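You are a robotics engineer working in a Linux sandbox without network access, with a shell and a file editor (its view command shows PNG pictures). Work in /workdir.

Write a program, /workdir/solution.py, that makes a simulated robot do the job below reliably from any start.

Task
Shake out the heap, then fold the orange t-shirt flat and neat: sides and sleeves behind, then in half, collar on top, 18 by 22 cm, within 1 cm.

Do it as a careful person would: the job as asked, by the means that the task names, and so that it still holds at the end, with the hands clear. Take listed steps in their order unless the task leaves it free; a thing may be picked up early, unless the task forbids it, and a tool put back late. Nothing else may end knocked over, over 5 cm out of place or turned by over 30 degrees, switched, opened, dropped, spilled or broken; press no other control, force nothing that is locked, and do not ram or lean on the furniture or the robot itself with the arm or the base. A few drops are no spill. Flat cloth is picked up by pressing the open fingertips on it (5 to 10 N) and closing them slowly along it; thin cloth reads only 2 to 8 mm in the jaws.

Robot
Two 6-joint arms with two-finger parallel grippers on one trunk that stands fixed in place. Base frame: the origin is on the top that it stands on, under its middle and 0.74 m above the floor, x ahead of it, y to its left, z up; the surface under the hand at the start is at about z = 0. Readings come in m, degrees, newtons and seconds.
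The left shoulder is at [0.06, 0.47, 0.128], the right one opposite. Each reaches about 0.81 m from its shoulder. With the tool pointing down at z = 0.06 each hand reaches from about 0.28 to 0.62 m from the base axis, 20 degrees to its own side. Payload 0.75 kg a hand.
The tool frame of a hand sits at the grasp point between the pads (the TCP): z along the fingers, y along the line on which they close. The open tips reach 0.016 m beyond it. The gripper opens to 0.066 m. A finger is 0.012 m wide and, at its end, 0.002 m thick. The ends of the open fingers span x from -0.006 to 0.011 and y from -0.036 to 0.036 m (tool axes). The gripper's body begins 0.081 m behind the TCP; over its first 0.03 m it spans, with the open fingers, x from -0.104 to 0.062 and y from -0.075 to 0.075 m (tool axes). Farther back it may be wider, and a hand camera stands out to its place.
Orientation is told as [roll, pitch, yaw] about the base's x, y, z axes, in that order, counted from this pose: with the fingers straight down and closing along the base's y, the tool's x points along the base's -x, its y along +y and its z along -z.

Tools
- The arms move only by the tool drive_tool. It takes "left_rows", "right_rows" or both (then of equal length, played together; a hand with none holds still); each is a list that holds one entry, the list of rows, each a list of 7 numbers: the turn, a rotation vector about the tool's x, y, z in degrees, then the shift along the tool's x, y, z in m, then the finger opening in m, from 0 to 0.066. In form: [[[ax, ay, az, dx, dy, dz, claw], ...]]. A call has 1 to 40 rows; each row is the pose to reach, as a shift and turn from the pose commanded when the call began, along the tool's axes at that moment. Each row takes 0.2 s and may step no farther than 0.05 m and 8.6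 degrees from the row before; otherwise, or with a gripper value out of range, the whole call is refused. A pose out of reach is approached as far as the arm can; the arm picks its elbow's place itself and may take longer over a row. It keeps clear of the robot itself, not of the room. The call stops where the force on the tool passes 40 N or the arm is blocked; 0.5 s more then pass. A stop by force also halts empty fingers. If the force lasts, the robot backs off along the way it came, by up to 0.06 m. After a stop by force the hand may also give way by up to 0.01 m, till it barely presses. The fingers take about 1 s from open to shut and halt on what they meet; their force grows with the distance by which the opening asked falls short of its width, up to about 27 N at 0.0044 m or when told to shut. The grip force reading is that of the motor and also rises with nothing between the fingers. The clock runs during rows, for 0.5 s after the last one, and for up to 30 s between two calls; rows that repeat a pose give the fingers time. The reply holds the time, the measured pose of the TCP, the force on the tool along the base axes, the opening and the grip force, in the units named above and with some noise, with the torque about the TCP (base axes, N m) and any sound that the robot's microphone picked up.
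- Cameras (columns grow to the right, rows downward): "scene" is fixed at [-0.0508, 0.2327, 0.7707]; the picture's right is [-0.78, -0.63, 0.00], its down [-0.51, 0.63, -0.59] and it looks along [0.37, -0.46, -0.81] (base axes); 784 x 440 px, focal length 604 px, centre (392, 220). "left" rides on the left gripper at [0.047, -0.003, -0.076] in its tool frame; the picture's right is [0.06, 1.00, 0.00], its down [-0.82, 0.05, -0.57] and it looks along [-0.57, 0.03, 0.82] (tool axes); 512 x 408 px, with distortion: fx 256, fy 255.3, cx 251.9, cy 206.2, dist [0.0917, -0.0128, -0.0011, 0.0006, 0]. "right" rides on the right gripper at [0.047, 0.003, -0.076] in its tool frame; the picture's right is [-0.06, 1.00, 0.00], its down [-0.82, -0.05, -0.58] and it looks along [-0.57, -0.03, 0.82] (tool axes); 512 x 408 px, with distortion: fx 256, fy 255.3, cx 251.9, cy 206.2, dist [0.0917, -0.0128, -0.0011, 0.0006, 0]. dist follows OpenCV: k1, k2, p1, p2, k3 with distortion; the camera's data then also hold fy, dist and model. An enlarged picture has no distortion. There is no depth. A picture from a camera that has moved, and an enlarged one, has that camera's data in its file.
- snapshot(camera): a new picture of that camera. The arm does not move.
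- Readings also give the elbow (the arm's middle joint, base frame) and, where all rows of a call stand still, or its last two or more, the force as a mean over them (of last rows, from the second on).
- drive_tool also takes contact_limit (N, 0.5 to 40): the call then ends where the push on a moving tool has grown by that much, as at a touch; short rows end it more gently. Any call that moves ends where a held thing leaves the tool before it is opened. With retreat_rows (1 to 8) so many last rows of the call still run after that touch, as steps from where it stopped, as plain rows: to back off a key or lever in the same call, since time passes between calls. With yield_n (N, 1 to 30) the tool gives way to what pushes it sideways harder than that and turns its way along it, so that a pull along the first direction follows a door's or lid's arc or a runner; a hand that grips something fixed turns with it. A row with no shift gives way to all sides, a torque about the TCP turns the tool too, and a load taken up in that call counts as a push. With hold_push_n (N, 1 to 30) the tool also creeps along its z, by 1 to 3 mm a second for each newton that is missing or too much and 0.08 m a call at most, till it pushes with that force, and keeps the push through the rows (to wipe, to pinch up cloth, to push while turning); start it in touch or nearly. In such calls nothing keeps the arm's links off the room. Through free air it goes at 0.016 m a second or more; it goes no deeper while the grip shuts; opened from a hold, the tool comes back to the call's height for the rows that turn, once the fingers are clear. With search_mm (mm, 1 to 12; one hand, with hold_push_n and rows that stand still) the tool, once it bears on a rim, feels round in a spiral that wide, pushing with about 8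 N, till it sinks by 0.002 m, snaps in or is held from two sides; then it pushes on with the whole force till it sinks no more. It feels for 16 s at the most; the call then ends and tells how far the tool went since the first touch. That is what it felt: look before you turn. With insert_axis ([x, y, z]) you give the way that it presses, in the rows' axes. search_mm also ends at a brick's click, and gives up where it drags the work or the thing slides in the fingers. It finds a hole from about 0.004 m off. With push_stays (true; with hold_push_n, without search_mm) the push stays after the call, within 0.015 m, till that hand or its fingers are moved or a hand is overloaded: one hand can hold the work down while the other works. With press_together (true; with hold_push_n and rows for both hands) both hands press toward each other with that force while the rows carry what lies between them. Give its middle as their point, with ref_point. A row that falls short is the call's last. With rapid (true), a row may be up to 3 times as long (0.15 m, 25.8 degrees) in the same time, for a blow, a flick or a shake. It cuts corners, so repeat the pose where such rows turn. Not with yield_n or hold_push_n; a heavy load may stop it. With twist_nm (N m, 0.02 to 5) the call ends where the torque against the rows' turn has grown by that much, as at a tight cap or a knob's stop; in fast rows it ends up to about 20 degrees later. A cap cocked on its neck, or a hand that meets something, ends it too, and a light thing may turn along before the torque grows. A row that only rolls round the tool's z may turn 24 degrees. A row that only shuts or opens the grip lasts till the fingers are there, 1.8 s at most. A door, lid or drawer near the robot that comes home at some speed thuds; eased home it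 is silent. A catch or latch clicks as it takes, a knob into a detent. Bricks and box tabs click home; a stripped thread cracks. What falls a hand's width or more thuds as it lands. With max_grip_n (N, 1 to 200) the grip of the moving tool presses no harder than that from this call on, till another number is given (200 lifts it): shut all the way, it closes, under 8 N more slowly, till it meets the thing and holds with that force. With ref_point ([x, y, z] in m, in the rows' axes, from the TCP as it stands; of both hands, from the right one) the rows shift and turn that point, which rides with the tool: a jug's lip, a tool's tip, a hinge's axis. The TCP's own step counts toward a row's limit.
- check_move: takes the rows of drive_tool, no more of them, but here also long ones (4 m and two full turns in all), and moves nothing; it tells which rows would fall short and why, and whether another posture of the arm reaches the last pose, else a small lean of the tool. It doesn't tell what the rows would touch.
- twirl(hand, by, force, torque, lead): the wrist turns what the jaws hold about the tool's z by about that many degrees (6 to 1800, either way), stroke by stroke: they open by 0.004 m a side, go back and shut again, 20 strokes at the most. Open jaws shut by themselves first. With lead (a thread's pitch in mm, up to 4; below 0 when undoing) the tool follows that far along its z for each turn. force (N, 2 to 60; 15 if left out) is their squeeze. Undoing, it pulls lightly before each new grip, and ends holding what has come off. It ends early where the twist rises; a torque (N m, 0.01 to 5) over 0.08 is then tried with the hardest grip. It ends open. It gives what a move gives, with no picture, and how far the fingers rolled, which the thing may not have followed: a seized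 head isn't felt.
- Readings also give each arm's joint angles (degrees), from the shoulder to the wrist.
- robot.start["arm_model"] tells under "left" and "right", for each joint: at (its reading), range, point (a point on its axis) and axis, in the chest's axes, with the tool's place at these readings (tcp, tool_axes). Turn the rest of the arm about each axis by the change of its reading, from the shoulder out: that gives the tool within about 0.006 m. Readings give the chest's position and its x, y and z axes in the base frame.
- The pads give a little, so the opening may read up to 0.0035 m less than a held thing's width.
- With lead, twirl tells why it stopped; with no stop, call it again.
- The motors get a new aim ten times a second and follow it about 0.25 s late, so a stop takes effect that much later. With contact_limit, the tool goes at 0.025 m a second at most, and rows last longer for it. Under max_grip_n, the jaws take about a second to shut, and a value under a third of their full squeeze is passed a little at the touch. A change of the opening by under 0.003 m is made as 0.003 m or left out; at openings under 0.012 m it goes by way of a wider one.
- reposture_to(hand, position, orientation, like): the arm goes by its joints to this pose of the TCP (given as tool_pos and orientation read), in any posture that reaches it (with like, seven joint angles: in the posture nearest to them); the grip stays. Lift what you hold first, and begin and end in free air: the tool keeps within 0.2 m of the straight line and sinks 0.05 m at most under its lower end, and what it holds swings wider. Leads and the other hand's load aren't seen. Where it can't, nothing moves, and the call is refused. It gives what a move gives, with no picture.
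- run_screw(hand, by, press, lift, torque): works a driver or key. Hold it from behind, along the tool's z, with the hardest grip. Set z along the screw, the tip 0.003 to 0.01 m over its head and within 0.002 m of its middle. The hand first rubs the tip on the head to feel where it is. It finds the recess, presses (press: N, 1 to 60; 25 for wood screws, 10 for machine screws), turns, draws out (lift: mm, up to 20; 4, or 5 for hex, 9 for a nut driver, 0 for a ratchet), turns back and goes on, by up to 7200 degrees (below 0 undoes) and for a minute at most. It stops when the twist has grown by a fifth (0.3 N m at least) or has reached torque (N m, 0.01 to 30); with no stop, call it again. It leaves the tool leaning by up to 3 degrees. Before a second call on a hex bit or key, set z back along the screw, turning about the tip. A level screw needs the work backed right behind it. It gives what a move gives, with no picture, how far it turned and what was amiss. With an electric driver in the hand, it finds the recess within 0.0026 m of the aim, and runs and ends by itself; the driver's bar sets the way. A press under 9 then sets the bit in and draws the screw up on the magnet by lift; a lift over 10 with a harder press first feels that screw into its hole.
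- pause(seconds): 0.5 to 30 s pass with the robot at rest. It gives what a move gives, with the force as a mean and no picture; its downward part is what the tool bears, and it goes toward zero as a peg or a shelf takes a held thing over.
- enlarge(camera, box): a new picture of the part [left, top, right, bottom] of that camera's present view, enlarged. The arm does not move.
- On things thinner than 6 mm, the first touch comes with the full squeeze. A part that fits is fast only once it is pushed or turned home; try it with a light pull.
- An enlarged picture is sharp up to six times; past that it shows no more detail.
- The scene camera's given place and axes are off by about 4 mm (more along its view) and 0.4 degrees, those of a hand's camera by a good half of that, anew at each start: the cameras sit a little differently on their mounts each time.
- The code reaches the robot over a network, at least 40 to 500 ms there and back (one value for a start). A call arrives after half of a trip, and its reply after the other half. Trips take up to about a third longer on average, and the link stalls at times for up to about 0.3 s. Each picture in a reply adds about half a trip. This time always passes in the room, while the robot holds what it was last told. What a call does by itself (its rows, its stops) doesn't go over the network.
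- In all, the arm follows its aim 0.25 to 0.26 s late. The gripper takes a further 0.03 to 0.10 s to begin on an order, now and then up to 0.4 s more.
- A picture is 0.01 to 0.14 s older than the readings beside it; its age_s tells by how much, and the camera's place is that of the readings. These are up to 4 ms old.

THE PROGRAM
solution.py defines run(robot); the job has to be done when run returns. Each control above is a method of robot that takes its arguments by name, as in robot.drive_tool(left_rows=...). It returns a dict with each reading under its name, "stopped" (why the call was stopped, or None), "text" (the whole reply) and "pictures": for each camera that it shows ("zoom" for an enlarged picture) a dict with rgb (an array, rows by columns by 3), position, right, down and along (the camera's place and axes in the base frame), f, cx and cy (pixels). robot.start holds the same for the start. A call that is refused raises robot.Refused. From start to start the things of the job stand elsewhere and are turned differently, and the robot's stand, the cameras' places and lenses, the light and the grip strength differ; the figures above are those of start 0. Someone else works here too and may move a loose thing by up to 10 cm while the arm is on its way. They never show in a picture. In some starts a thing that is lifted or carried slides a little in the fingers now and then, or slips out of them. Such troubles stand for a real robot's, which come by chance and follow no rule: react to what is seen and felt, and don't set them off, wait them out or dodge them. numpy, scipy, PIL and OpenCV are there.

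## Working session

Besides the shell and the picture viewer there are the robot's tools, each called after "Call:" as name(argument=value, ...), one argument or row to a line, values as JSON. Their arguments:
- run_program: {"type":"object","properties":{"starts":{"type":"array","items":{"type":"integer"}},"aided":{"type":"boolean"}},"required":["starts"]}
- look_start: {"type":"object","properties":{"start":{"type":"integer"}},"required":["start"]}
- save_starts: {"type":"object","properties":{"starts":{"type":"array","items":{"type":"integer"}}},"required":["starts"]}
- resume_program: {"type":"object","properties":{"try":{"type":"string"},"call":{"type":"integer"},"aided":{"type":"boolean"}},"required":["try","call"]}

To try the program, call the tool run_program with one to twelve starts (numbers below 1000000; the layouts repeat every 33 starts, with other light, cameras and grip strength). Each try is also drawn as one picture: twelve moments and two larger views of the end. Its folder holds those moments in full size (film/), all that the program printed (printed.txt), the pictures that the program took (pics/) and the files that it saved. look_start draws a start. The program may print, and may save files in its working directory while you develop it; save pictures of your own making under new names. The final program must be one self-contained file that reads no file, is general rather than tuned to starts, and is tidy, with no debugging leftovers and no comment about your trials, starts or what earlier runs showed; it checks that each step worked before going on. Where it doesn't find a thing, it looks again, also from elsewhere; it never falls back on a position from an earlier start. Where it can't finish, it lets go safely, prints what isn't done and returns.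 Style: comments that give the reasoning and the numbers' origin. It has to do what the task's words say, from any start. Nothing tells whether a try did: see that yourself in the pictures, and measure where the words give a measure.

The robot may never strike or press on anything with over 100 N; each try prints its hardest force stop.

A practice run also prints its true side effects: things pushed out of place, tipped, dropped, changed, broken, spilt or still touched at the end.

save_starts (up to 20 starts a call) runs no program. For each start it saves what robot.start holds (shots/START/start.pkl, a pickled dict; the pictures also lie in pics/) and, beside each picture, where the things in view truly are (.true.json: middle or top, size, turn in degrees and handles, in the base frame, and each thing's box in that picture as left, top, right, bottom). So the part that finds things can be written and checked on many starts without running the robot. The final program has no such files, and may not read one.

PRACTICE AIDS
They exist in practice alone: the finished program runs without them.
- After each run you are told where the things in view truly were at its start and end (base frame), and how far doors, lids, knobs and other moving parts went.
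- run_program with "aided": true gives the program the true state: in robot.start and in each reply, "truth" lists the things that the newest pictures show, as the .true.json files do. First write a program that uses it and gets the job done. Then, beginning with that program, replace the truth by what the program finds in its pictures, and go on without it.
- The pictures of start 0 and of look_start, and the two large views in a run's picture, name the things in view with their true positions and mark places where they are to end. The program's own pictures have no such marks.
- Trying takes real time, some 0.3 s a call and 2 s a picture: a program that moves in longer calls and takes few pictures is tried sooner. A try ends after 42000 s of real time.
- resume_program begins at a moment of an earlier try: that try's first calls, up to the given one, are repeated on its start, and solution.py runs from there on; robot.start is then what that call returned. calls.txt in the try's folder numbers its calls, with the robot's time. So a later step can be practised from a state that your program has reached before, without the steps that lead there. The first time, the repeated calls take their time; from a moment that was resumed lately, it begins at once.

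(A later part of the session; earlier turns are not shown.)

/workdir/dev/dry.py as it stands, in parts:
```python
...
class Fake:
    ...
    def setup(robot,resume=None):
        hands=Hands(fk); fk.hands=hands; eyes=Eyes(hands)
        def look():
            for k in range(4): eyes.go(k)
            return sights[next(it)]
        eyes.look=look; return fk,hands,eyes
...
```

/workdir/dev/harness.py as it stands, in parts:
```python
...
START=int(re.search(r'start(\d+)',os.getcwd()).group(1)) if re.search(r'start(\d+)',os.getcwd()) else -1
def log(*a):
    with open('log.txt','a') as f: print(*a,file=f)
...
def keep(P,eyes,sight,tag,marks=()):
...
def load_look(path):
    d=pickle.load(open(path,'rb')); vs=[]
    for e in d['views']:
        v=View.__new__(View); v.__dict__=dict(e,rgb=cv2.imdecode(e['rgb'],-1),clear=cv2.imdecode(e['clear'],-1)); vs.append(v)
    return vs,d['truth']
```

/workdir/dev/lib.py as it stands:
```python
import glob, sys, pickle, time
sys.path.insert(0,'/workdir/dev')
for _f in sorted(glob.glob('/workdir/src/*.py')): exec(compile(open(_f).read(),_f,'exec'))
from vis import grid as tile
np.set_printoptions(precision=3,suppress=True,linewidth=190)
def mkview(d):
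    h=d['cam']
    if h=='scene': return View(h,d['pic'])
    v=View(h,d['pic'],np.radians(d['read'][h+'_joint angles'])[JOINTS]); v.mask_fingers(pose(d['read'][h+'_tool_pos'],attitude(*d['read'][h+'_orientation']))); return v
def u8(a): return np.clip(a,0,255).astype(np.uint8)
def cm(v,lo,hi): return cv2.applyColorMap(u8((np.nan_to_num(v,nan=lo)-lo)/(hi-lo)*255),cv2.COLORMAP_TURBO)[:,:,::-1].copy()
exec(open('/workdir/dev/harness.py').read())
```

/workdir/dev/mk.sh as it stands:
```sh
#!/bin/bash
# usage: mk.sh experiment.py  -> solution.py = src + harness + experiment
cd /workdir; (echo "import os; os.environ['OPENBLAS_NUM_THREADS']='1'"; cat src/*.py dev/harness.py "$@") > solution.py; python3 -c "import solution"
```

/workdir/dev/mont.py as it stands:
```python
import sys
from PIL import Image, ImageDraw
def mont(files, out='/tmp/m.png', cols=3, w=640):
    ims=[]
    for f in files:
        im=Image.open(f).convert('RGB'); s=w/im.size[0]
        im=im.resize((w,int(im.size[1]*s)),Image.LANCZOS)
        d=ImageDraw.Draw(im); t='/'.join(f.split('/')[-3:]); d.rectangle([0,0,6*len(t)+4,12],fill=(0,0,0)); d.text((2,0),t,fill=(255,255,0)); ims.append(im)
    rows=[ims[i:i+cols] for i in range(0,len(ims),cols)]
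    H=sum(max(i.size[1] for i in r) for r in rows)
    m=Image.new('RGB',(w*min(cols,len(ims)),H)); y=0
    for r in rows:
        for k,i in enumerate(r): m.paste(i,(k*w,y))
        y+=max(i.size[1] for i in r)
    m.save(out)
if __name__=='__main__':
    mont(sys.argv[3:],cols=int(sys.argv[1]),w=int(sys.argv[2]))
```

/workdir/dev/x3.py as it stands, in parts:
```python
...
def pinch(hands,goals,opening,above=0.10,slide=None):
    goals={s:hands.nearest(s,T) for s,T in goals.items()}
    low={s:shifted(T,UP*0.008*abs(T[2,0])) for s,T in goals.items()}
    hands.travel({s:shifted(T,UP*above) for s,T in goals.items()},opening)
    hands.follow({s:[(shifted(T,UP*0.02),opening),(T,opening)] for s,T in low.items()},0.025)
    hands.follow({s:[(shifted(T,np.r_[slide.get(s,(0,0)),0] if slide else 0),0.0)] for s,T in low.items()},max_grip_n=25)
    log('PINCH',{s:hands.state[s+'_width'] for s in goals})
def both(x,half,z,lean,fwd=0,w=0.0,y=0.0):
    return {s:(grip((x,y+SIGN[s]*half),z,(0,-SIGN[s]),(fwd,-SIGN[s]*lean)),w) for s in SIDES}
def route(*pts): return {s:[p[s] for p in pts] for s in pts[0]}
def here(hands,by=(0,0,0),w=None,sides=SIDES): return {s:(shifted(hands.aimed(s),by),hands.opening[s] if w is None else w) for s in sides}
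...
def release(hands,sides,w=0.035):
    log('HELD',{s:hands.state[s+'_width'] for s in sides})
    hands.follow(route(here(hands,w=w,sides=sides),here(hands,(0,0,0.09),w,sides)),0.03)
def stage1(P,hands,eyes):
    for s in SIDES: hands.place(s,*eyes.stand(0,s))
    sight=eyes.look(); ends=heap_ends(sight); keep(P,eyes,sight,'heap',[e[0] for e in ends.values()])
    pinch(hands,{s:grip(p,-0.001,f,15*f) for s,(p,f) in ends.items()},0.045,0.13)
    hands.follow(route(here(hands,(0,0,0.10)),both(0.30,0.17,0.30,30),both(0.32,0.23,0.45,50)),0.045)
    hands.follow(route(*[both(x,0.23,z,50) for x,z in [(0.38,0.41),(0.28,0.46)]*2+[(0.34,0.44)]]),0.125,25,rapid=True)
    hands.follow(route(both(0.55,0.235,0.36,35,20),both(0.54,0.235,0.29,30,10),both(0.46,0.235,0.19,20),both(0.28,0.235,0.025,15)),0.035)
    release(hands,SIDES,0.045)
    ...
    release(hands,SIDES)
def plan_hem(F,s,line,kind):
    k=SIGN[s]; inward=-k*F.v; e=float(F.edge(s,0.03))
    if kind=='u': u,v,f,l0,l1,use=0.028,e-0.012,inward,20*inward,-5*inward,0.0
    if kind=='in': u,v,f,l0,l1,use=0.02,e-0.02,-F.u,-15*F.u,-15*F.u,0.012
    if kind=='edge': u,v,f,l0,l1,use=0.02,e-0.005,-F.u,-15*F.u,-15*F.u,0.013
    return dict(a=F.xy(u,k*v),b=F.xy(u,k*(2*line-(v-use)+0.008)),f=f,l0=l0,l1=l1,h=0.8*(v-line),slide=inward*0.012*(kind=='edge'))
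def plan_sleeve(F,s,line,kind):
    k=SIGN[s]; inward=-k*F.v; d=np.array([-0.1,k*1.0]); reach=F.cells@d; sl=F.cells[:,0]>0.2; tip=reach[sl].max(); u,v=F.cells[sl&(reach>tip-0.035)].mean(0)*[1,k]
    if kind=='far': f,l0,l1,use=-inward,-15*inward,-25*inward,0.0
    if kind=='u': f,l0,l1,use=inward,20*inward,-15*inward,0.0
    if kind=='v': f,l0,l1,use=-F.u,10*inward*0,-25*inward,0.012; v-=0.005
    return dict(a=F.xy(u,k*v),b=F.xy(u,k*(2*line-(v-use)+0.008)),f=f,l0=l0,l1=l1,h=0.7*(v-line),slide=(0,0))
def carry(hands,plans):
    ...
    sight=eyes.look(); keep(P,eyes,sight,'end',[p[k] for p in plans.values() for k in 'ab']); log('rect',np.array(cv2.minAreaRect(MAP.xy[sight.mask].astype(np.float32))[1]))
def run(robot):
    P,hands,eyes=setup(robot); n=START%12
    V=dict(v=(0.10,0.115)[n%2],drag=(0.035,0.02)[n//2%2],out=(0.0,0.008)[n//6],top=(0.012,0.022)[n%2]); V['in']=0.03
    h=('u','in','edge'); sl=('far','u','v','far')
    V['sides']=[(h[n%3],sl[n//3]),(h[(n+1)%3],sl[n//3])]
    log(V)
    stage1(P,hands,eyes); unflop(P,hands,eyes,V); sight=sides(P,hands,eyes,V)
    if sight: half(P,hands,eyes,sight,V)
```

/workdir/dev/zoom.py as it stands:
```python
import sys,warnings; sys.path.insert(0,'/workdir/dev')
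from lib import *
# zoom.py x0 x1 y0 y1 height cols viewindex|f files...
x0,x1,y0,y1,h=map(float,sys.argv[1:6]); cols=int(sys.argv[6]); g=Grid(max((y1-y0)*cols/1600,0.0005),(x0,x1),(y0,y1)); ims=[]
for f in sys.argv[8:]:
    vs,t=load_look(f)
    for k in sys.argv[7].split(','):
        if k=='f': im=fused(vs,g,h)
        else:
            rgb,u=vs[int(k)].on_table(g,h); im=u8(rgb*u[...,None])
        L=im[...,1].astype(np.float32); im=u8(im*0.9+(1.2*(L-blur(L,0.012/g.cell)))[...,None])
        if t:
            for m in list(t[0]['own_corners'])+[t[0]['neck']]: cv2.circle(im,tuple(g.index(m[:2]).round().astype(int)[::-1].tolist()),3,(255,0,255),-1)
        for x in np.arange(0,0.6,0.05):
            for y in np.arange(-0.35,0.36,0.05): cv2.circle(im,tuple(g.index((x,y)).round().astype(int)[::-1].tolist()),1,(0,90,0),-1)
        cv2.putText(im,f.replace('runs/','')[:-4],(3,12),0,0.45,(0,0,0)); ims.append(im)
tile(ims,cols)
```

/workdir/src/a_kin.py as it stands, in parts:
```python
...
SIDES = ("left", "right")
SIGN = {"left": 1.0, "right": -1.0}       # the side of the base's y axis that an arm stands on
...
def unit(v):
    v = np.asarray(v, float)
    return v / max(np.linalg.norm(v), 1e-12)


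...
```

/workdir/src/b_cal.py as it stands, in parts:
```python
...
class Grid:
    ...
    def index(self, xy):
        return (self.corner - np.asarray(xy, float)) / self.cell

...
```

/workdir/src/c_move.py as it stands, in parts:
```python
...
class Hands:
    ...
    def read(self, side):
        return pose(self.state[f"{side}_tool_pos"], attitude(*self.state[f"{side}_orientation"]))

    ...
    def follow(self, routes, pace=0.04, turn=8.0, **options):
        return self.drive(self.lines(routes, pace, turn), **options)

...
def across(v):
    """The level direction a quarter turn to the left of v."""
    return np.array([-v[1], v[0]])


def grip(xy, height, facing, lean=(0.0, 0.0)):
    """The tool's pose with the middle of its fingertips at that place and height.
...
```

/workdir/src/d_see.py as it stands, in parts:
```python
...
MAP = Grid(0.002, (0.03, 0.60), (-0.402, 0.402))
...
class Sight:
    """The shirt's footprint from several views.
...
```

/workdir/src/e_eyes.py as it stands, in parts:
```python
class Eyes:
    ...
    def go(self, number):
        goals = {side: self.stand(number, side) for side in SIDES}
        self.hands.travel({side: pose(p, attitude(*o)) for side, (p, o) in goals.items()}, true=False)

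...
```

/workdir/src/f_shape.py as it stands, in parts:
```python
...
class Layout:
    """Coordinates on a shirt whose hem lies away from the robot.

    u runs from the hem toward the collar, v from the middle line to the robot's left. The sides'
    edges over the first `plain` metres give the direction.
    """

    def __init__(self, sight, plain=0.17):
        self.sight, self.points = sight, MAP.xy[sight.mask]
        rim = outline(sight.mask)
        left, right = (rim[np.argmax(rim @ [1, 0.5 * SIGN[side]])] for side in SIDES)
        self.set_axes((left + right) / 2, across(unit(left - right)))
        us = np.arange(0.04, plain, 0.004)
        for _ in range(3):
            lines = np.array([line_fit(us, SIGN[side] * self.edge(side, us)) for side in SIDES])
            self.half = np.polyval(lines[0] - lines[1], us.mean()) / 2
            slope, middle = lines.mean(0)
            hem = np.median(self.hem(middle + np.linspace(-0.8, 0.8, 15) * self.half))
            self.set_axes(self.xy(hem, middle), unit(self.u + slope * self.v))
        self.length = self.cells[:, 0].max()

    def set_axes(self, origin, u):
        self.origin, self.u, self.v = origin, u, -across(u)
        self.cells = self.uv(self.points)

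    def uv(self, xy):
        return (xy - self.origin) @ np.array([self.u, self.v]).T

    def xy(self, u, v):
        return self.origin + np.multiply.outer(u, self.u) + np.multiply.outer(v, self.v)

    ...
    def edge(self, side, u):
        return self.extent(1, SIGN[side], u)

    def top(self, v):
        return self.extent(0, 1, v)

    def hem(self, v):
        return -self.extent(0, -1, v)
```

```bash
cd /workdir; python3 dev/mont.py 6 266 $(for s in 0 1 2 3 4 5 6 7 8 9 10 11; do ls runs/013_start$s/look*_{flop,flat}.png; done); for s in 0 1 2 3 4 5 6 7 8 9 10 11; do echo $s $(grep -E "PINCH|HELD|to x" runs/013_start$s/log.txt | head -5 | tr -d "{}'"); done; grep -A12 "^flop" runs/013_start5/log.txt | cut -c1-190
```

```text
0 PINCH left: 0.0037, right: 0.0041 HELD left: 0.0033, right: 0.0041 PINCH left: 0.0019, right: 0.0052 to x 0.15044609452205684 HELD left: 0.0019, right: 0.0048
1 PINCH left: 0.0032, right: 0.004 HELD left: 0.0032, right: 0.0038 PINCH left: 0.0035, right: 0.0034 to x 0.14696422752806884 HELD left: 0.0034, right: 0.0034
2 PINCH left: 0.0032, right: 0.0046 HELD left: 0.0032, right: 0.0046 PINCH left: 0.0032, right: 0.0051 to x 0.15460445518714386 HELD left: 0.0032, right: 0.0049
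3 PINCH left: 0.0031, right: 0.0039 HELD left: 0.0031, right: 0.0039 PINCH left: 0.0042, right: 0.0031 to x 0.161617389690931 HELD left: 0.0042, right: 0.0031
4 PINCH left: 0.0032, right: 0.0041 HELD left: 0.003, right: 0.0038 PINCH left: 0.0019, right: 0.0035 to x 0.14062789568172476 HELD left: 0.0019, right: 0.0035
5 PINCH left: 0.0054, right: 0.0048 HELD left: 0.003, right: 0.0048 PINCH left: 0.0042, right: 0.0039 to x 0.1480538426599141 HELD left: 0.0039, right: 0.0039
6 PINCH left: 0.0038, right: 0.0038 HELD left: 0.0034, right: 0.0034 PINCH left: 0.0023, right: 0.0042 to x 0.1544469116445605 HELD left: 0.0019, right: 0.0038
7 PINCH left: 0.0029, right: 0.0043 HELD left: 0.0029, right: 0.0042 PINCH left: 0.003, right: 0.0034 to x 0.16017820613136294 HELD left: 0.003, right: 0.0032
8 PINCH left: 0.004, right: 0.0042 HELD left: 0.0032, right: 0.0042 PINCH left: 0.0032, right: 0.0025 to x 0.1459653133774184 HELD left: 0.0032, right: 0.0023
9 PINCH left: 0.0028, right: 0.0039 HELD left: 0.0028, right: 0.0039 PINCH left: 0.0048, right: 0.0045 to x 0.1501615107319039 HELD left: 0.0045, right: 0.0045
10 PINCH left: 0.0025, right: 0.0046 HELD left: 0.0023, right: 0.0042 PINCH left: 0.0048, right: 0.0029 to x 0.15214713480430123 HELD left: 0.0046, right: 0.0029
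11 PINCH left: 0.0026, right: 0.0039 HELD left: 0.0024, right: 0.0039 PINCH left: 0.0046, right: 0.002 to x 0.15923754855877228 HELD left: 0.0044, right: 0.002
flop [ 0.547 -0.021] [-0.996  0.094] 0.15815679674364336 0.08722817816465121 0.298605261970712
#36 drive_tool rows=7 {} t=60.7 real=10/644 stopped=None
    l tips [300.916 120.952  92.948] off [  0.8   2.6 -11.1] F [7.1, -6.4, 0.2] w 0.0351 0.0 lag [ 0.2 -1.6  0.2  0.4 -0.4  0.1]
    r tips [ 307.664 -116.416   91.899] off [  1.3  -3.1 -12.1] F [5.9, 6.9, -1.1] w 0.0345 0.1 lag [ 0.2 -1.6  0.1  0.4 -0.4 -0.1]
#37 drive_tool rows=5 {} t=62.4 real=16/661 stopped=None
    l tips [300.848 120.136   7.707] off [0.8 1.8 1. ] F [1.3, 0.1, 5.6] w 0.0348 0.1 lag [ 0.3 -0.   0.5  0.4 -1.1 -0.5]
    r tips [ 307.677 -113.579    7.413] off [ 1.3 -0.3  0.7] F [0.9, 0.8, 10.0] w 0.0345 0.0 lag [ 0.2  0.   0.3 -0.2 -0.4  0. ]
#38 drive_tool rows=1 {'max_grip_n': 25} t=68.1 real=200/861 stopped=None
    l tips [302.132 118.455   7.72 ] off [2.1 0.1 1. ] F [2.1, -2.7, 7.2] w 0.0042 22.4 lag [ 0.2 -0.   0.3  0.  -0.2 -0.2]
    r tips [ 305.93  -111.995    6.931] off [-0.5  1.3  0.2] F [0.5, 0.7, 8.6] w 0.0039 8.6 lag [-0.1  0.   0.1 -0.2  0.1 -0.3]
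PINCH {'left': 0.0042, 'right': 0.0039}
to x 0.1480538426599141
#39 drive_tool rows=14 {} t=71.7 real=72/933 stopped=None
```

View /tmp/m.png

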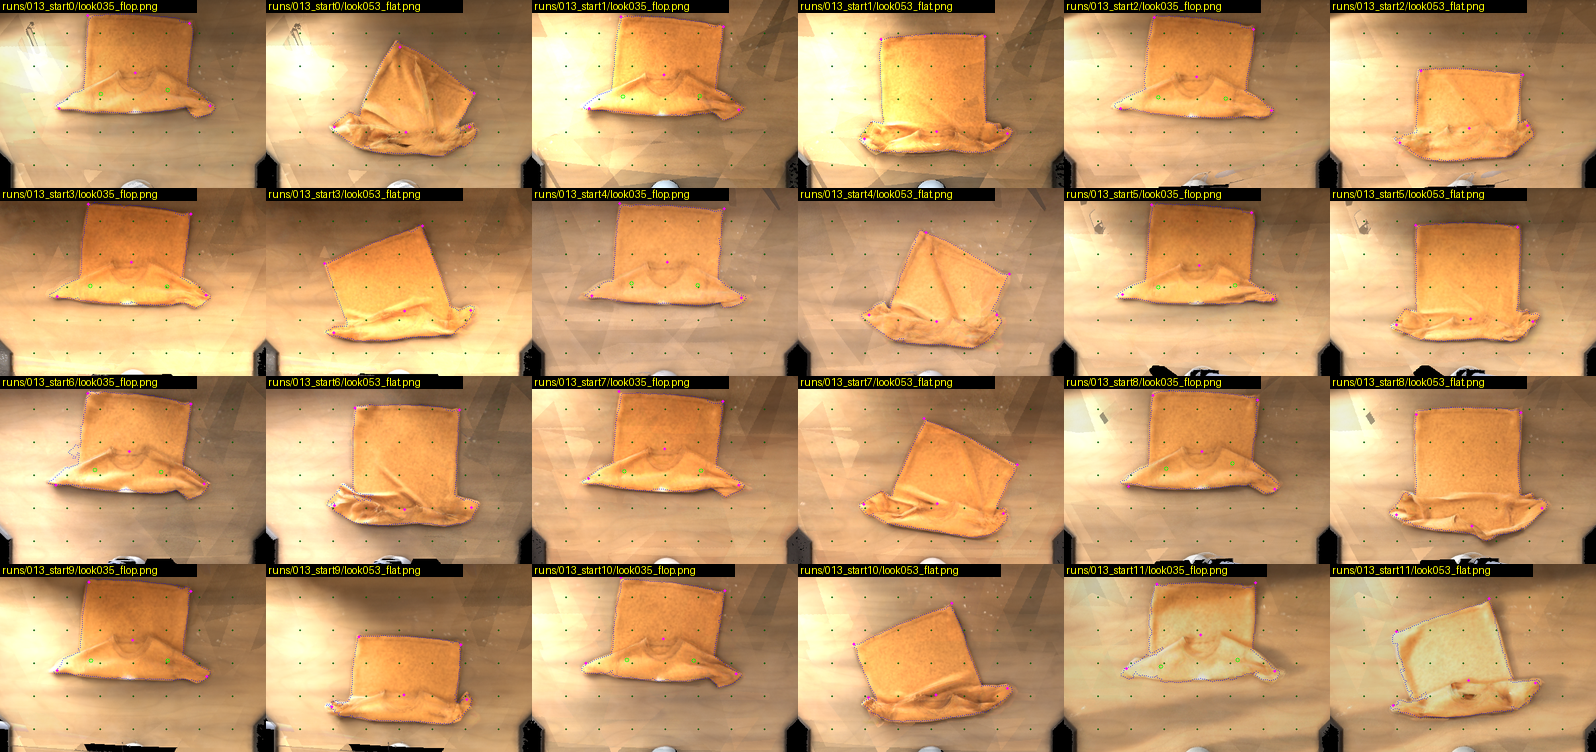

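```bash
cd /workdir; python3 dev/zoom.py 0.06 0.58 -0.26 0.26 0.008 4 f runs/013_start8/look*_{flat,side*,end}.pkl runs/011_start{1,3,23}/look*flat.pkl runs/013_start5/look*flat.pkl; ls runs/013_start8/look*.pkl; grep -E "PINCH|HELD|EDGES" runs/013_start8/log.txt | tail -12
```

```text
runs/013_start8/look015_heap.pkl
runs/013_start8/look035_flop.pkl
runs/013_start8/look053_flat.pkl
runs/013_start8/look077_side_edge_v.pkl
runs/013_start8/look101_side_u_v.pkl
runs/013_start8/look119_end.pkl
PINCH {'left': 0.0023}
HELD {'left': 0.0023}
PINCH {'left': 0.0029}
HELD {'left': 0.0023}
EDGES [ 89  94  99 104 107 108 105 102 101  63] [158 159 160 155 157 160 201 248 211 162]
PINCH {'right': 0.0029}
HELD {'right': 0.0029}
PINCH {'right': 0.0}
HELD {'right': 0.0}
EDGES [ 95  98 101 104 107 108 105 102  92  49] [ 88  95 108 123 137 200 249 224 189 128]
PINCH {'left': 0.0046, 'right': 0.0023}
HELD {'left': 0.0044, 'right': 0.0023}Traceback (most recent call last):
  File "/workdir/dev/zoom.py", line 6, in <module>
    vs,t=load_look(f)
         ~~~~~~~~~^^^
  File "<string>", line 64, in load_look
FileNotFoundError: [Errno 2] No such file or directory: 'runs/011_start3/look*flat.pkl'
```

View /tmp/m.png

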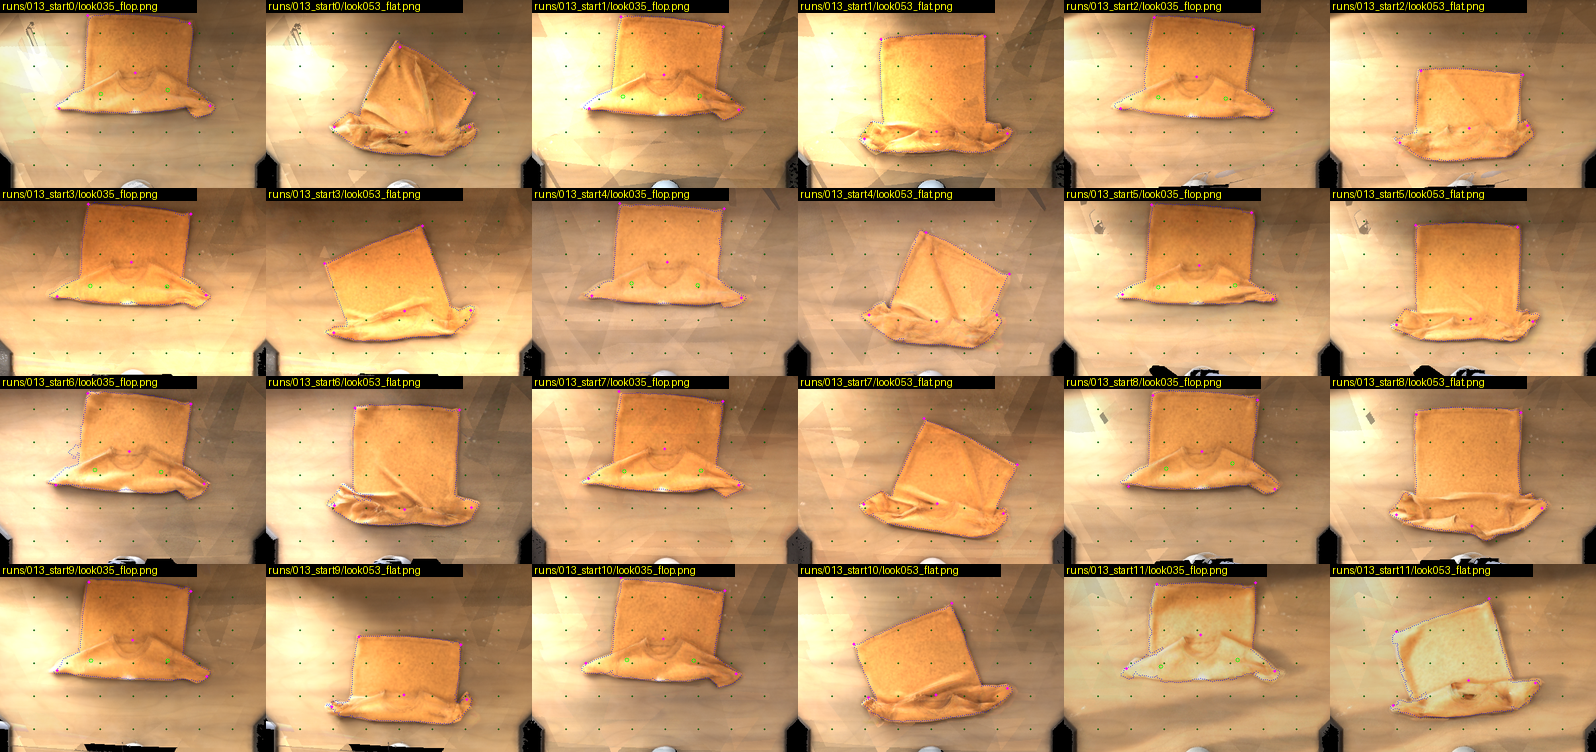

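```bash
cd /workdir; rm /tmp/m.png; python3 dev/zoom.py 0.06 0.58 -0.26 0.26 0.008 4 f runs/013_start8/look*_{flat,side*,end}.pkl runs/011_start{1,20,23}/look*flat.pkl runs/013_start5/look*flat.pkl
```

```text
(no output)
```

View /tmp/m.png

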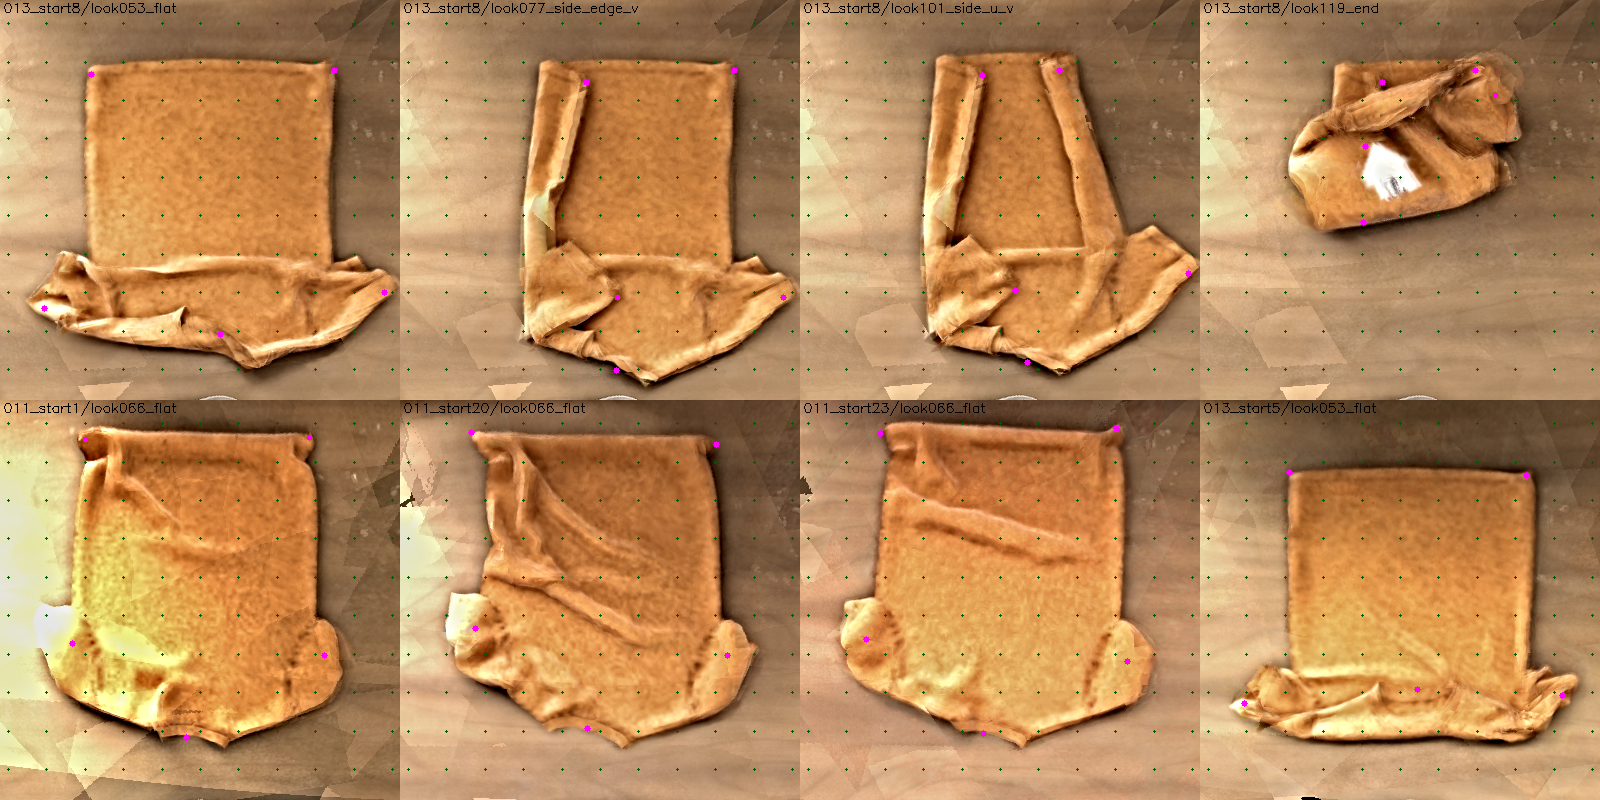

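```bash
cd /workdir; python3 - <<'E'
s=open('src/f_shape.py').read()
s=s.replace('''    """Coordinates on a shirt whose hem lies away from the robot.''','''    """Coordinates on a shirt whose hem lies away from the robot (far 1) or toward it (far -1).''')
s=s.replace("def __init__(self, sight, plain=0.17):\n        self.sight, self.points = sight, MAP.xy[sight.mask]","def __init__(self, sight, plain=0.17, far=1):\n        self.sight, self.far, self.points = sight, far, MAP.xy[sight.mask]")
s=s.replace("rim @ [1, 0.5 * SIGN[side]]","rim @ [far, 0.5 * SIGN[side]]").replace("across(unit(left - right)))","far * across(unit(left - right)))").replace("origin, u, -across(u)","origin, u, -self.far * across(u)")
open('src/f_shape.py','w').write(s)
s=open('dev/x3.py').read()
a=s.index("    hands.follow(route(both(0.55,0.235,0.36"); b=s.index("def plan_hem")
s=s[:a].replace("def stage1(P,hands,eyes):","def stage1(P,hands,eyes,V):")+'''    x=V['x0']
    hands.follow(route(both(x+0.06,0.235,0.42,50),both(x,0.235,0.38,45),both(x,0.235,0.36,45)),0.03)
    hands.follow(route(both(x+0.005,0.235,0.30,35),both(x+0.11,0.235,0.175,20),both(x+0.20,0.235,0.11,15),both(x+V['run'],0.235,0.025,15)),0.035)
    release(hands,SIDES,0.045)
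def turn(P,hands,eyes,V):
    sight=eyes.look(); F=Layout(sight,far=-1); fold=np.median(F.top(np.linspace(-0.1,0.1,9))); log('under',F.origin,F.u,F.half,fold); G={}; R={}; slide={}; marks=[]
    for s in SIDES:
        k=SIGN[s]; inward=-k*F.v; e=float(F.edge(s,0.035)); h=float(F.hem(k*(e-0.025)))
        if V['hem']=='v': u,v,f,l0,l1=h+0.014,e-0.005,F.u,10*F.u,40*F.u; slide[s]=0.01*inward
        if V['hem']=='u': u,v,f,l0,l1=h+0.005,e-0.014,inward,20*inward,20*inward+30*F.u; slide[s]=0.01*F.u
        if V['hem']=='d': f=unit(inward-F.u); u,v,l0=h+0.012,e-0.012,10*f; l1=10*inward+35*F.u; slide[s]=0.008*unit(inward+F.u)
        a=F.xy(u,k*v); marks.append(a); G[s]=grip(a,-0.001,f,l0); a=a+slide[s]; vv=F.uv(a)[1]+k*V['out']; end=(0.57-F.origin[0])/F.u[0]; H=V['H']
        R[s]=[(grip(F.xy(uu,vv),z,f,l0+t*(l1-l0)),0.0) for uu,z,t in[(u+0.03,0.06,0),(0.13,0.8*H,0),(0.24,H,0.1),(end-0.14,0.9*H,0.5),(end-0.02,0.05,1),(end,0.022,1)]]
    keep(P,eyes,sight,'under',marks); eyes.go(0)
    pinch(hands,G,0.03,0.08,slide); hands.follow(R,0.035); log('HELD',{s:hands.state[s+'_width'] for s in SIDES})
    hands.follow(route(here(hands,w=0.03),here(hands,(-0.01,0,0.05),0.03),here(hands,(-0.06,0,0.12),0.03)),0.03)
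def draw(P,hands,eyes,V):
    sight=eyes.look(); F=Layout(sight); log('turned',F.origin,F.u,F.half,F.length,sight.area); G={}; R={}; slide={}; marks=[]; v=V['v']
    for s in SIDES:
        k=SIGN[s]; inward=-k*F.v; a=F.xy(float(F.top(k*v))-0.007,k*v); marks.append(a); G[s]=grip(a,-0.001,inward,25*inward); slide[s]=-0.008*F.u
    keep(P,eyes,sight,'turned',marks)
    if F.length<0.3: return False
    pinch(hands,G,0.03,0.08,slide); x=0.095+0.47*(v-0.06)+0.01; y=F.origin[1]*0.5; w=np.linalg.norm(marks[0]-marks[1])/2+V['out']
    hands.follow(route(here(hands,(-0.02,0,0.03)),both(x+0.04,w,V['lift'],25,y=y),both(x,w,0.016,25,y=y)),0.025)
    release(hands,SIDES,0.03); return True
'''+s[b:]
s=s.replace("b=F.xy(u,k*(2*line-(v-use)+0.008)),f=f,l0=l0,l1=l1,h=0.7","b=F.xy(u,k*(2*line-(v-use)-0.015)),f=f,l0=l0,l1=l1,h=0.7")
s=s[:s.index("def run(robot)")]+'''def run(robot):
    P,hands,eyes=setup(robot); n=START%12
    V=dict(x0=(0.085,0.07)[n//6],run=(0.27,0.255)[n//3%2],hem='vud'[n%3],H=(0.16,0.21)[n%2],out=0.003,v=(0.085,0.115)[n//2%2],lift=(0.03,0.05)[n%2],top=(0.008,0.018)[n%2])
    h=('edge','u'); sl=('far','u','v','v')
    V['sides']=[(h[n%2],sl[n//3]),(h[(n+1)%2],sl[n//3])]
    log(V)
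    stage1(P,hands,eyes,V); turn(P,hands,eyes,V)
    if draw(P,hands,eyes,V):
        sight=eyes.look(); keep(P,eyes,sight,'flat')
'''
open('dev/x4.py','w').write(s)
E
python3 - <<'E'
import sys; sys.path.insert(0,'/workdir/dev')
from lib import *
# a mirrored flop stands in for the state with the flap underneath
vs,t=load_look('runs/012_start5/look035_flop.pkl'); s=Sight(vs); m=np.roll(s.mask[::-1],45,0); s.mask=m; pickle.dump(s.__dict__,open('/tmp/under.sight','wb')); F=Layout(s,far=-1); print(F.origin,F.u,F.v,F.half)
E
sed -i 's/^sights=.*/def get(f):\n    if f.endswith(".sight"): s=Sight.__new__(Sight); s.__dict__=pickle.load(open(f,"rb")); return s\n    return Sight(load_look(f)[0])\nsights={f:get(f) for f in set(files)}/' dev/dry.py
R=runs/012_start5; python3 dev/dry.py dev/x4.py $R/look015_heap.pkl /tmp/under.sight $R/look053_flat.pkl $R/look053_flat.pkl; dev/mk.sh dev/x4.py
```

```text
[ 0.043 -0.016] [0.998 0.065] [-0.065  0.998] 0.1581709174859789
0 ok 298 0.8
1 ok 296 0.8
2 ok 293 0.8
3 ok 298 0.9
4 ok 292 0.8
5 ok 297 0.8
6 ok 297 0.8
7 ok 295 0.8
8 ok 296 0.8
9 ok 301 0.8
10 ok 291 0.8
11 ok 296 0.8
```

Call:
run_program(
  starts=[0,1,2,3,4,5,6,7,8,9,10,11],
  aided=true,
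)

```text
start 0: the program ran to its end; ended at 108 s after 73 calls; force stops 0; side effects: none; picture: runs/014_start0/film.png
truly, at the start (base frame, m): orange t-shirt middle [0.208, -0.078, 0.032], its own corners (two of the hem, then the upper outer ends) [[0.128, -0.077, 0.001], [0.201, -0.074, 0.001], [0.249, -0.18, 0.001], [0.159, 0.003, 0.001]], the middle of its top edge [0.29, -0.107, 0.005], 21% lying open
truly, at the end (base frame, m): orange t-shirt middle [0.297, -0.021, 0.008], its own corners (two of the hem, then the upper outer ends) [[0.462, 0.121, 0.015], [0.434, -0.174, 0.017], [0.191, -0.216, 0.008], [0.296, 0.185, 0.003]], the middle of its top edge [0.158, -0.017, 0.002], 73% lying open

start 1: the program ran to its end; ended at 128 s after 73 calls; force stops 0; side effects: none; picture: runs/014_start1/film.png
truly, at the start (base frame, m): orange t-shirt middle [0.302, 0.021, 0.032], its own corners (two of the hem, then the upper outer ends) [[0.228, -0.007, 0.001], [0.295, 0.022, 0.001], [0.379, -0.059, 0.001], [0.227, 0.078, 0.001]], the middle of its top edge [0.389, 0.024, 0.005], 21% lying open
truly, at the end (base frame, m): orange t-shirt middle [0.28, 0.01, 0.005], its own corners (two of the hem, then the upper outer ends) [[0.485, 0.173, 0.013], [0.503, -0.13, 0.012], [0.198, -0.219, 0.006], [0.213, 0.215, 0.006]], the middle of its top edge [0.095, 0.009, 0.006], 89% lying open

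start 2: the program ran to its end; ended at 131 s after 73 calls; force stops 0; side effects: none; picture: runs/014_start2/film.png
truly, at the start (base frame, m): orange t-shirt middle [0.203, 0.095, 0.032], its own corners (two of the hem, then the upper outer ends) [[0.125, 0.08, 0.001], [0.196, 0.097, 0.001], [0.265, 0.003, 0.001], [0.138, 0.164, 0.001]], the middle of its top edge [0.289, 0.083, 0.005], 20% lying open
truly, at the end (base frame, m): orange t-shirt middle [0.28, -0.001, 0.005], its own corners (two of the hem, then the upper outer ends) [[0.463, 0.148, 0.019], [0.43, -0.153, 0.015], [0.19, -0.227, 0.001], [0.199, 0.228, 0.004]], the middle of its top edge [0.129, -0.001, 0.002], 85% lying open

start 3: the program ran to its end; ended at 122 s after 73 calls; force stops 0; side effects: none; picture: runs/014_start3/film.png
truly, at the start (base frame, m): orange t-shirt middle [0.303, 0.026, 0.032], its own corners (two of the hem, then the upper outer ends) [[0.227, 0.002, 0.001], [0.295, 0.027, 0.001], [0.375, -0.058, 0.001], [0.23, 0.087, 0.001]], the middle of its top edge [0.389, 0.024, 0.005], 21% lying open
truly, at the end (base frame, m): orange t-shirt middle [0.284, 0.018, 0.006], its own corners (two of the hem, then the upper outer ends) [[0.448, 0.172, 0.02], [0.456, -0.121, 0.016], [0.202, -0.222, 0.005], [0.203, 0.223, 0.005]], the middle of its top edge [0.124, 0.004, 0.002], 85% lying open

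start 4: the program ran to its end; ended at 139 s after 73 calls; force stops 0; side effects: none; picture: runs/014_start4/film.png
truly, at the start (base frame, m): orange t-shirt middle [0.304, -0.003, 0.032], its own corners (two of the hem, then the upper outer ends) [[0.225, -0.01, 0.001], [0.297, 0.001, 0.001], [0.356, -0.1, 0.001], [0.247, 0.073, 0.001]], the middle of its top edge [0.388, -0.023, 0.005], 21% lying open
truly, at the end (base frame, m): orange t-shirt middle [0.302, 0.034, 0.007], its own corners (two of the hem, then the upper outer ends) [[0.459, 0.211, 0.023], [0.506, -0.089, 0.006], [0.305, -0.199, 0.006], [0.194, 0.222, 0.004]], the middle of its top edge [0.145, -0.004, 0.004], 79% lying open

start 5: the program ran to its end; ended at 121 s after 73 calls; force stops 0; side effects: none; picture: runs/014_start5/film.png
truly, at the start (base frame, m): orange t-shirt middle [0.22, 0.104, 0.032], its own corners (two of the hem, then the upper outer ends) [[0.144, 0.127, 0.001], [0.215, 0.109, 0.001], [0.232, -0.006, 0.001], [0.195, 0.195, 0.001]], the middle of its top edge [0.291, 0.054, 0.005], 20% lying open
truly, at the end (base frame, m): orange t-shirt middle [0.273, 0.014, 0.005], its own corners (two of the hem, then the upper outer ends) [[0.431, 0.167, 0.008], [0.428, -0.122, 0.014], [0.192, -0.216, 0.002], [0.185, 0.23, 0.008]], the middle of its top edge [0.09, 0.005, 0.002], 82% lying open

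start 6: the program ran to its end; ended at 124 s after 73 calls; force stops 0; side effects: none; picture: runs/014_start6/film.png
truly, at the start (base frame, m): orange t-shirt middle [0.315, -0.018, 0.032], its own corners (two of the hem, then the upper outer ends) [[0.236, -0.023, 0.001], [0.308, -0.014, 0.001], [0.365, -0.116, 0.001], [0.259, 0.059, 0.001]], the middle of its top edge [0.399, -0.04, 0.005], 20% lying open
truly, at the end (base frame, m): orange t-shirt middle [0.285, -0.034, 0.006], its own corners (two of the hem, then the upper outer ends) [[0.426, 0.137, 0.007], [0.466, -0.158, 0.013], [0.28, -0.235, 0.005], [0.164, 0.168, 0.009]], the middle of its top edge [0.109, -0.078, 0.002], 81% lying open

start 7: the program ran to its end; ended at 107 s after 73 calls; force stops 0; side effects: none; picture: runs/014_start7/film.png
truly, at the start (base frame, m): orange t-shirt middle [0.313, 0.021, 0.032], its own corners (two of the hem, then the upper outer ends) [[0.236, 0.004, 0.001], [0.306, 0.023, 0.001], [0.378, -0.069, 0.001], [0.247, 0.088, 0.001]], the middle of its top edge [0.4, 0.011, 0.005], 20% lying open
truly, at the end (base frame, m): orange t-shirt middle [0.309, 0.023, 0.013], its own corners (two of the hem, then the upper outer ends) [[0.18, 0.135, 0.002], [0.244, 0.076, 0.005], [0.324, -0.226, 0.003], [0.347, 0.224, 0.005]], the middle of its top edge [0.28, -0.009, 0.002], 43% lying open

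start 8: the program ran to its end; ended at 126 s after 73 calls; force stops 0; side effects: none; picture: runs/014_start8/film.png
truly, at the start (base frame, m): orange t-shirt middle [0.336, 0.028, 0.032], its own corners (two of the hem, then the upper outer ends) [[0.257, 0.04, 0.001], [0.33, 0.033, 0.001], [0.365, -0.078, 0.001], [0.297, 0.115, 0.001]], the middle of its top edge [0.413, -0.01, 0.005], 21% lying open
truly, at the end (base frame, m): orange t-shirt middle [0.275, -0.006, 0.006], its own corners (two of the hem, then the upper outer ends) [[0.431, 0.141, 0.016], [0.472, -0.151, 0.025], [0.207, -0.232, 0.007], [0.194, 0.201, 0.008]], the middle of its top edge [0.111, -0.019, 0.002], 84% lying open

start 9: the program ran to its end; ended at 136 s after 73 calls; force stops 0; side effects: none; picture: runs/014_start9/film.png
truly, at the start (base frame, m): orange t-shirt middle [0.279, 0.018, 0.032], its own corners (two of the hem, then the upper outer ends) [[0.2, 0.021, 0.001], [0.273, 0.022, 0.001], [0.318, -0.085, 0.001], [0.232, 0.1, 0.001]], the middle of its top edge [0.36, -0.013, 0.005], 21% lying open
truly, at the end (base frame, m): orange t-shirt middle [0.268, 0.019, 0.006], its own corners (two of the hem, then the upper outer ends) [[0.415, 0.179, 0.015], [0.432, -0.12, 0.009], [0.196, -0.216, 0.009], [0.189, 0.228, 0.005]], the middle of its top edge [0.121, 0.002, 0.002], 81% lying open

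start 10: the program ran to its end; ended at 115 s after 73 calls; force stops 0; side effects: none; picture: runs/014_start10/film.png
truly, at the start (base frame, m): orange t-shirt middle [0.337, 0.076, 0.032], its own corners (two of the hem, then the upper outer ends) [[0.263, 0.046, 0.001], [0.329, 0.077, 0.001], [0.415, -0.002, 0.001], [0.26, 0.131, 0.001]], the middle of its top edge [0.424, 0.081, 0.005], 21% lying open
truly, at the end (base frame, m): orange t-shirt middle [0.291, 0.001, 0.005], its own corners (two of the hem, then the upper outer ends) [[0.491, 0.154, 0.012], [0.522, -0.136, 0.01], [0.211, -0.238, 0.007], [0.183, 0.22, 0.009]], the middle of its top edge [0.104, -0.012, 0.002], 94% lying open

start 11: the program ran to its end; ended at 103 s after 73 calls; force stops 0; side effects: none; picture: runs/014_start11/film.png
truly, at the start (base frame, m): orange t-shirt middle [0.293, -0.008, 0.032], its own corners (two of the hem, then the upper outer ends) [[0.215, -0.023, 0.001], [0.286, -0.006, 0.001], [0.354, -0.101, 0.001], [0.229, 0.061, 0.001]], the middle of its top edge [0.379, -0.021, 0.005], 21% lying open
truly, at the end (base frame, m): orange t-shirt middle [0.273, 0.042, 0.006], its own corners (two of the hem, then the upper outer ends) [[0.407, 0.208, 0.018], [0.446, -0.079, 0.006], [0.208, -0.202, 0.011], [0.173, 0.246, 0.009]], the middle of its top edge [0.103, 0.023, 0.002], 81% lying open
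```

```bash
cd /workdir; rm -f /tmp/m.png; python3 dev/mont.py 6 266 $(for s in 0 1 2 3 4 5 6 7 8 9 10 11; do ls runs/014_start$s/look*_{under,turned,flat}.png 2>/dev/null; done); for s in 0 1 2 3 4 5 6 7 8 9 10 11; do echo $s $(grep -E "PINCH|HELD" runs/014_start$s/log.txt | tail -4 | tr -d "{}'a-z:") $(grep -o "'lies_open': [0-9.]*" runs/014_start$s/log.txt | cut -d' ' -f2) $(grep -E "^under" runs/014_start$s/log.txt | cut -c1-60); done; grep -h "stopped=[^N]" runs/014*/log.txt | cut -c1-220 | head
```

```text
0 PINCH 0.0026, 0.0022 HELD 0.0022, 0.0022 PINCH 0.0, 0.0026 HELD 0.0, 0.0026 0.21 0.68 0.68 0.73 under [ 0.082 -0.023] [0.997 0.072] 0.15859015414113645 0.29
1 PINCH 0.0022, 0.0019 HELD 0.0019, 0.0019 PINCH 0.0029, 0.002 HELD 0.0023, 0.0019 0.21 0.68 0.7 0.89 under [ 0.085 -0.021] [0.998 0.061] 0.15391209296837685 0.29
2 PINCH 0.0022, 0.0027 HELD 0.0019, 0.0027 PINCH 0.0019, 0.0019 HELD 0.0019, 0.0019 0.2 0.67 0.7 0.85 under [ 0.086 -0.02 ] [0.998 0.068] 0.15888337419686643 0.28
3 PINCH 0.0022, 0.0025 HELD 0.0022, 0.0022 PINCH 0.0025, 0.002 HELD 0.0022, 0.002 0.21 0.68 0.7 0.85 under [ 0.08 -0.019] [0.994 0.107] 0.15709698895054203 0.29
4 PINCH 0.0019, 0.0019 HELD 0.0019, 0.0016 PINCH 0.0022, 0.0 HELD 0.0019, 0.0 0.21 0.67 0.69 0.79 under [ 0.088 -0.018] [0.998 0.059] 0.1579244219360215 0.286
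5 PINCH 0.003, 0.0027 HELD 0.003, 0.0027 PINCH 0.0027, 0.0036 HELD 0.0024, 0.0033 0.2 0.67 0.71 0.82 under [ 0.08 -0.021] [0.997 0.08 ] 0.159504059467314 0.2857
6 PINCH 0.0023, 0.0027 HELD 0.0019, 0.0023 PINCH 0.0023, 0.0038 HELD 0.0019, 0.0038 0.2 0.68 0.74 0.81 under [ 0.066 -0.021] [0.998 0.064] 0.156983614450827 0.2918
7 PINCH 0.0019, 0.0 HELD 0.0018, 0.0 PINCH 0.0005, 0.0 HELD 0.0, 0.0 0.2 0.68 0.43 0.43 under [ 0.065 -0.016] [0.999 0.053] 0.15684003757875356 0.29
8 PINCH 0.0019, 0.0025 HELD 0.0019, 0.0023 PINCH 0.0021, 0.0027 HELD 0.0021, 0.0025 0.21 0.67 0.74 0.84 under [ 0.069 -0.008] [ 1. -0.008] 0.15643911543923011 0.
9 PINCH 0.0022, 0.0022 HELD 0.002, 0.0022 PINCH 0.0059, 0.0048 HELD 0.0022, 0.0028 0.21 0.68 0.76 0.81 under [ 0.072 -0.018] [0.996 0.084] 0.15875343676515508 0.28
10 PINCH 0.0021, 0.0021 HELD 0.0021, 0.0021 PINCH 0.0023, 0.0023 HELD 0.0023, 0.0021 0.21 0.69 0.74 0.94 under [ 0.057 -0.019] [0.998 0.056] 0.15612675963488867 0.29
11 PINCH 0.0022, 0.0029 HELD 0.002, 0.0027 PINCH 0.0037, 0.0022 HELD 0.0027, 0.002 0.21 0.68 0.76 0.81 under [ 0.055 -0.034] [0.985 0.172] 0.15730884460733155 0.21
```

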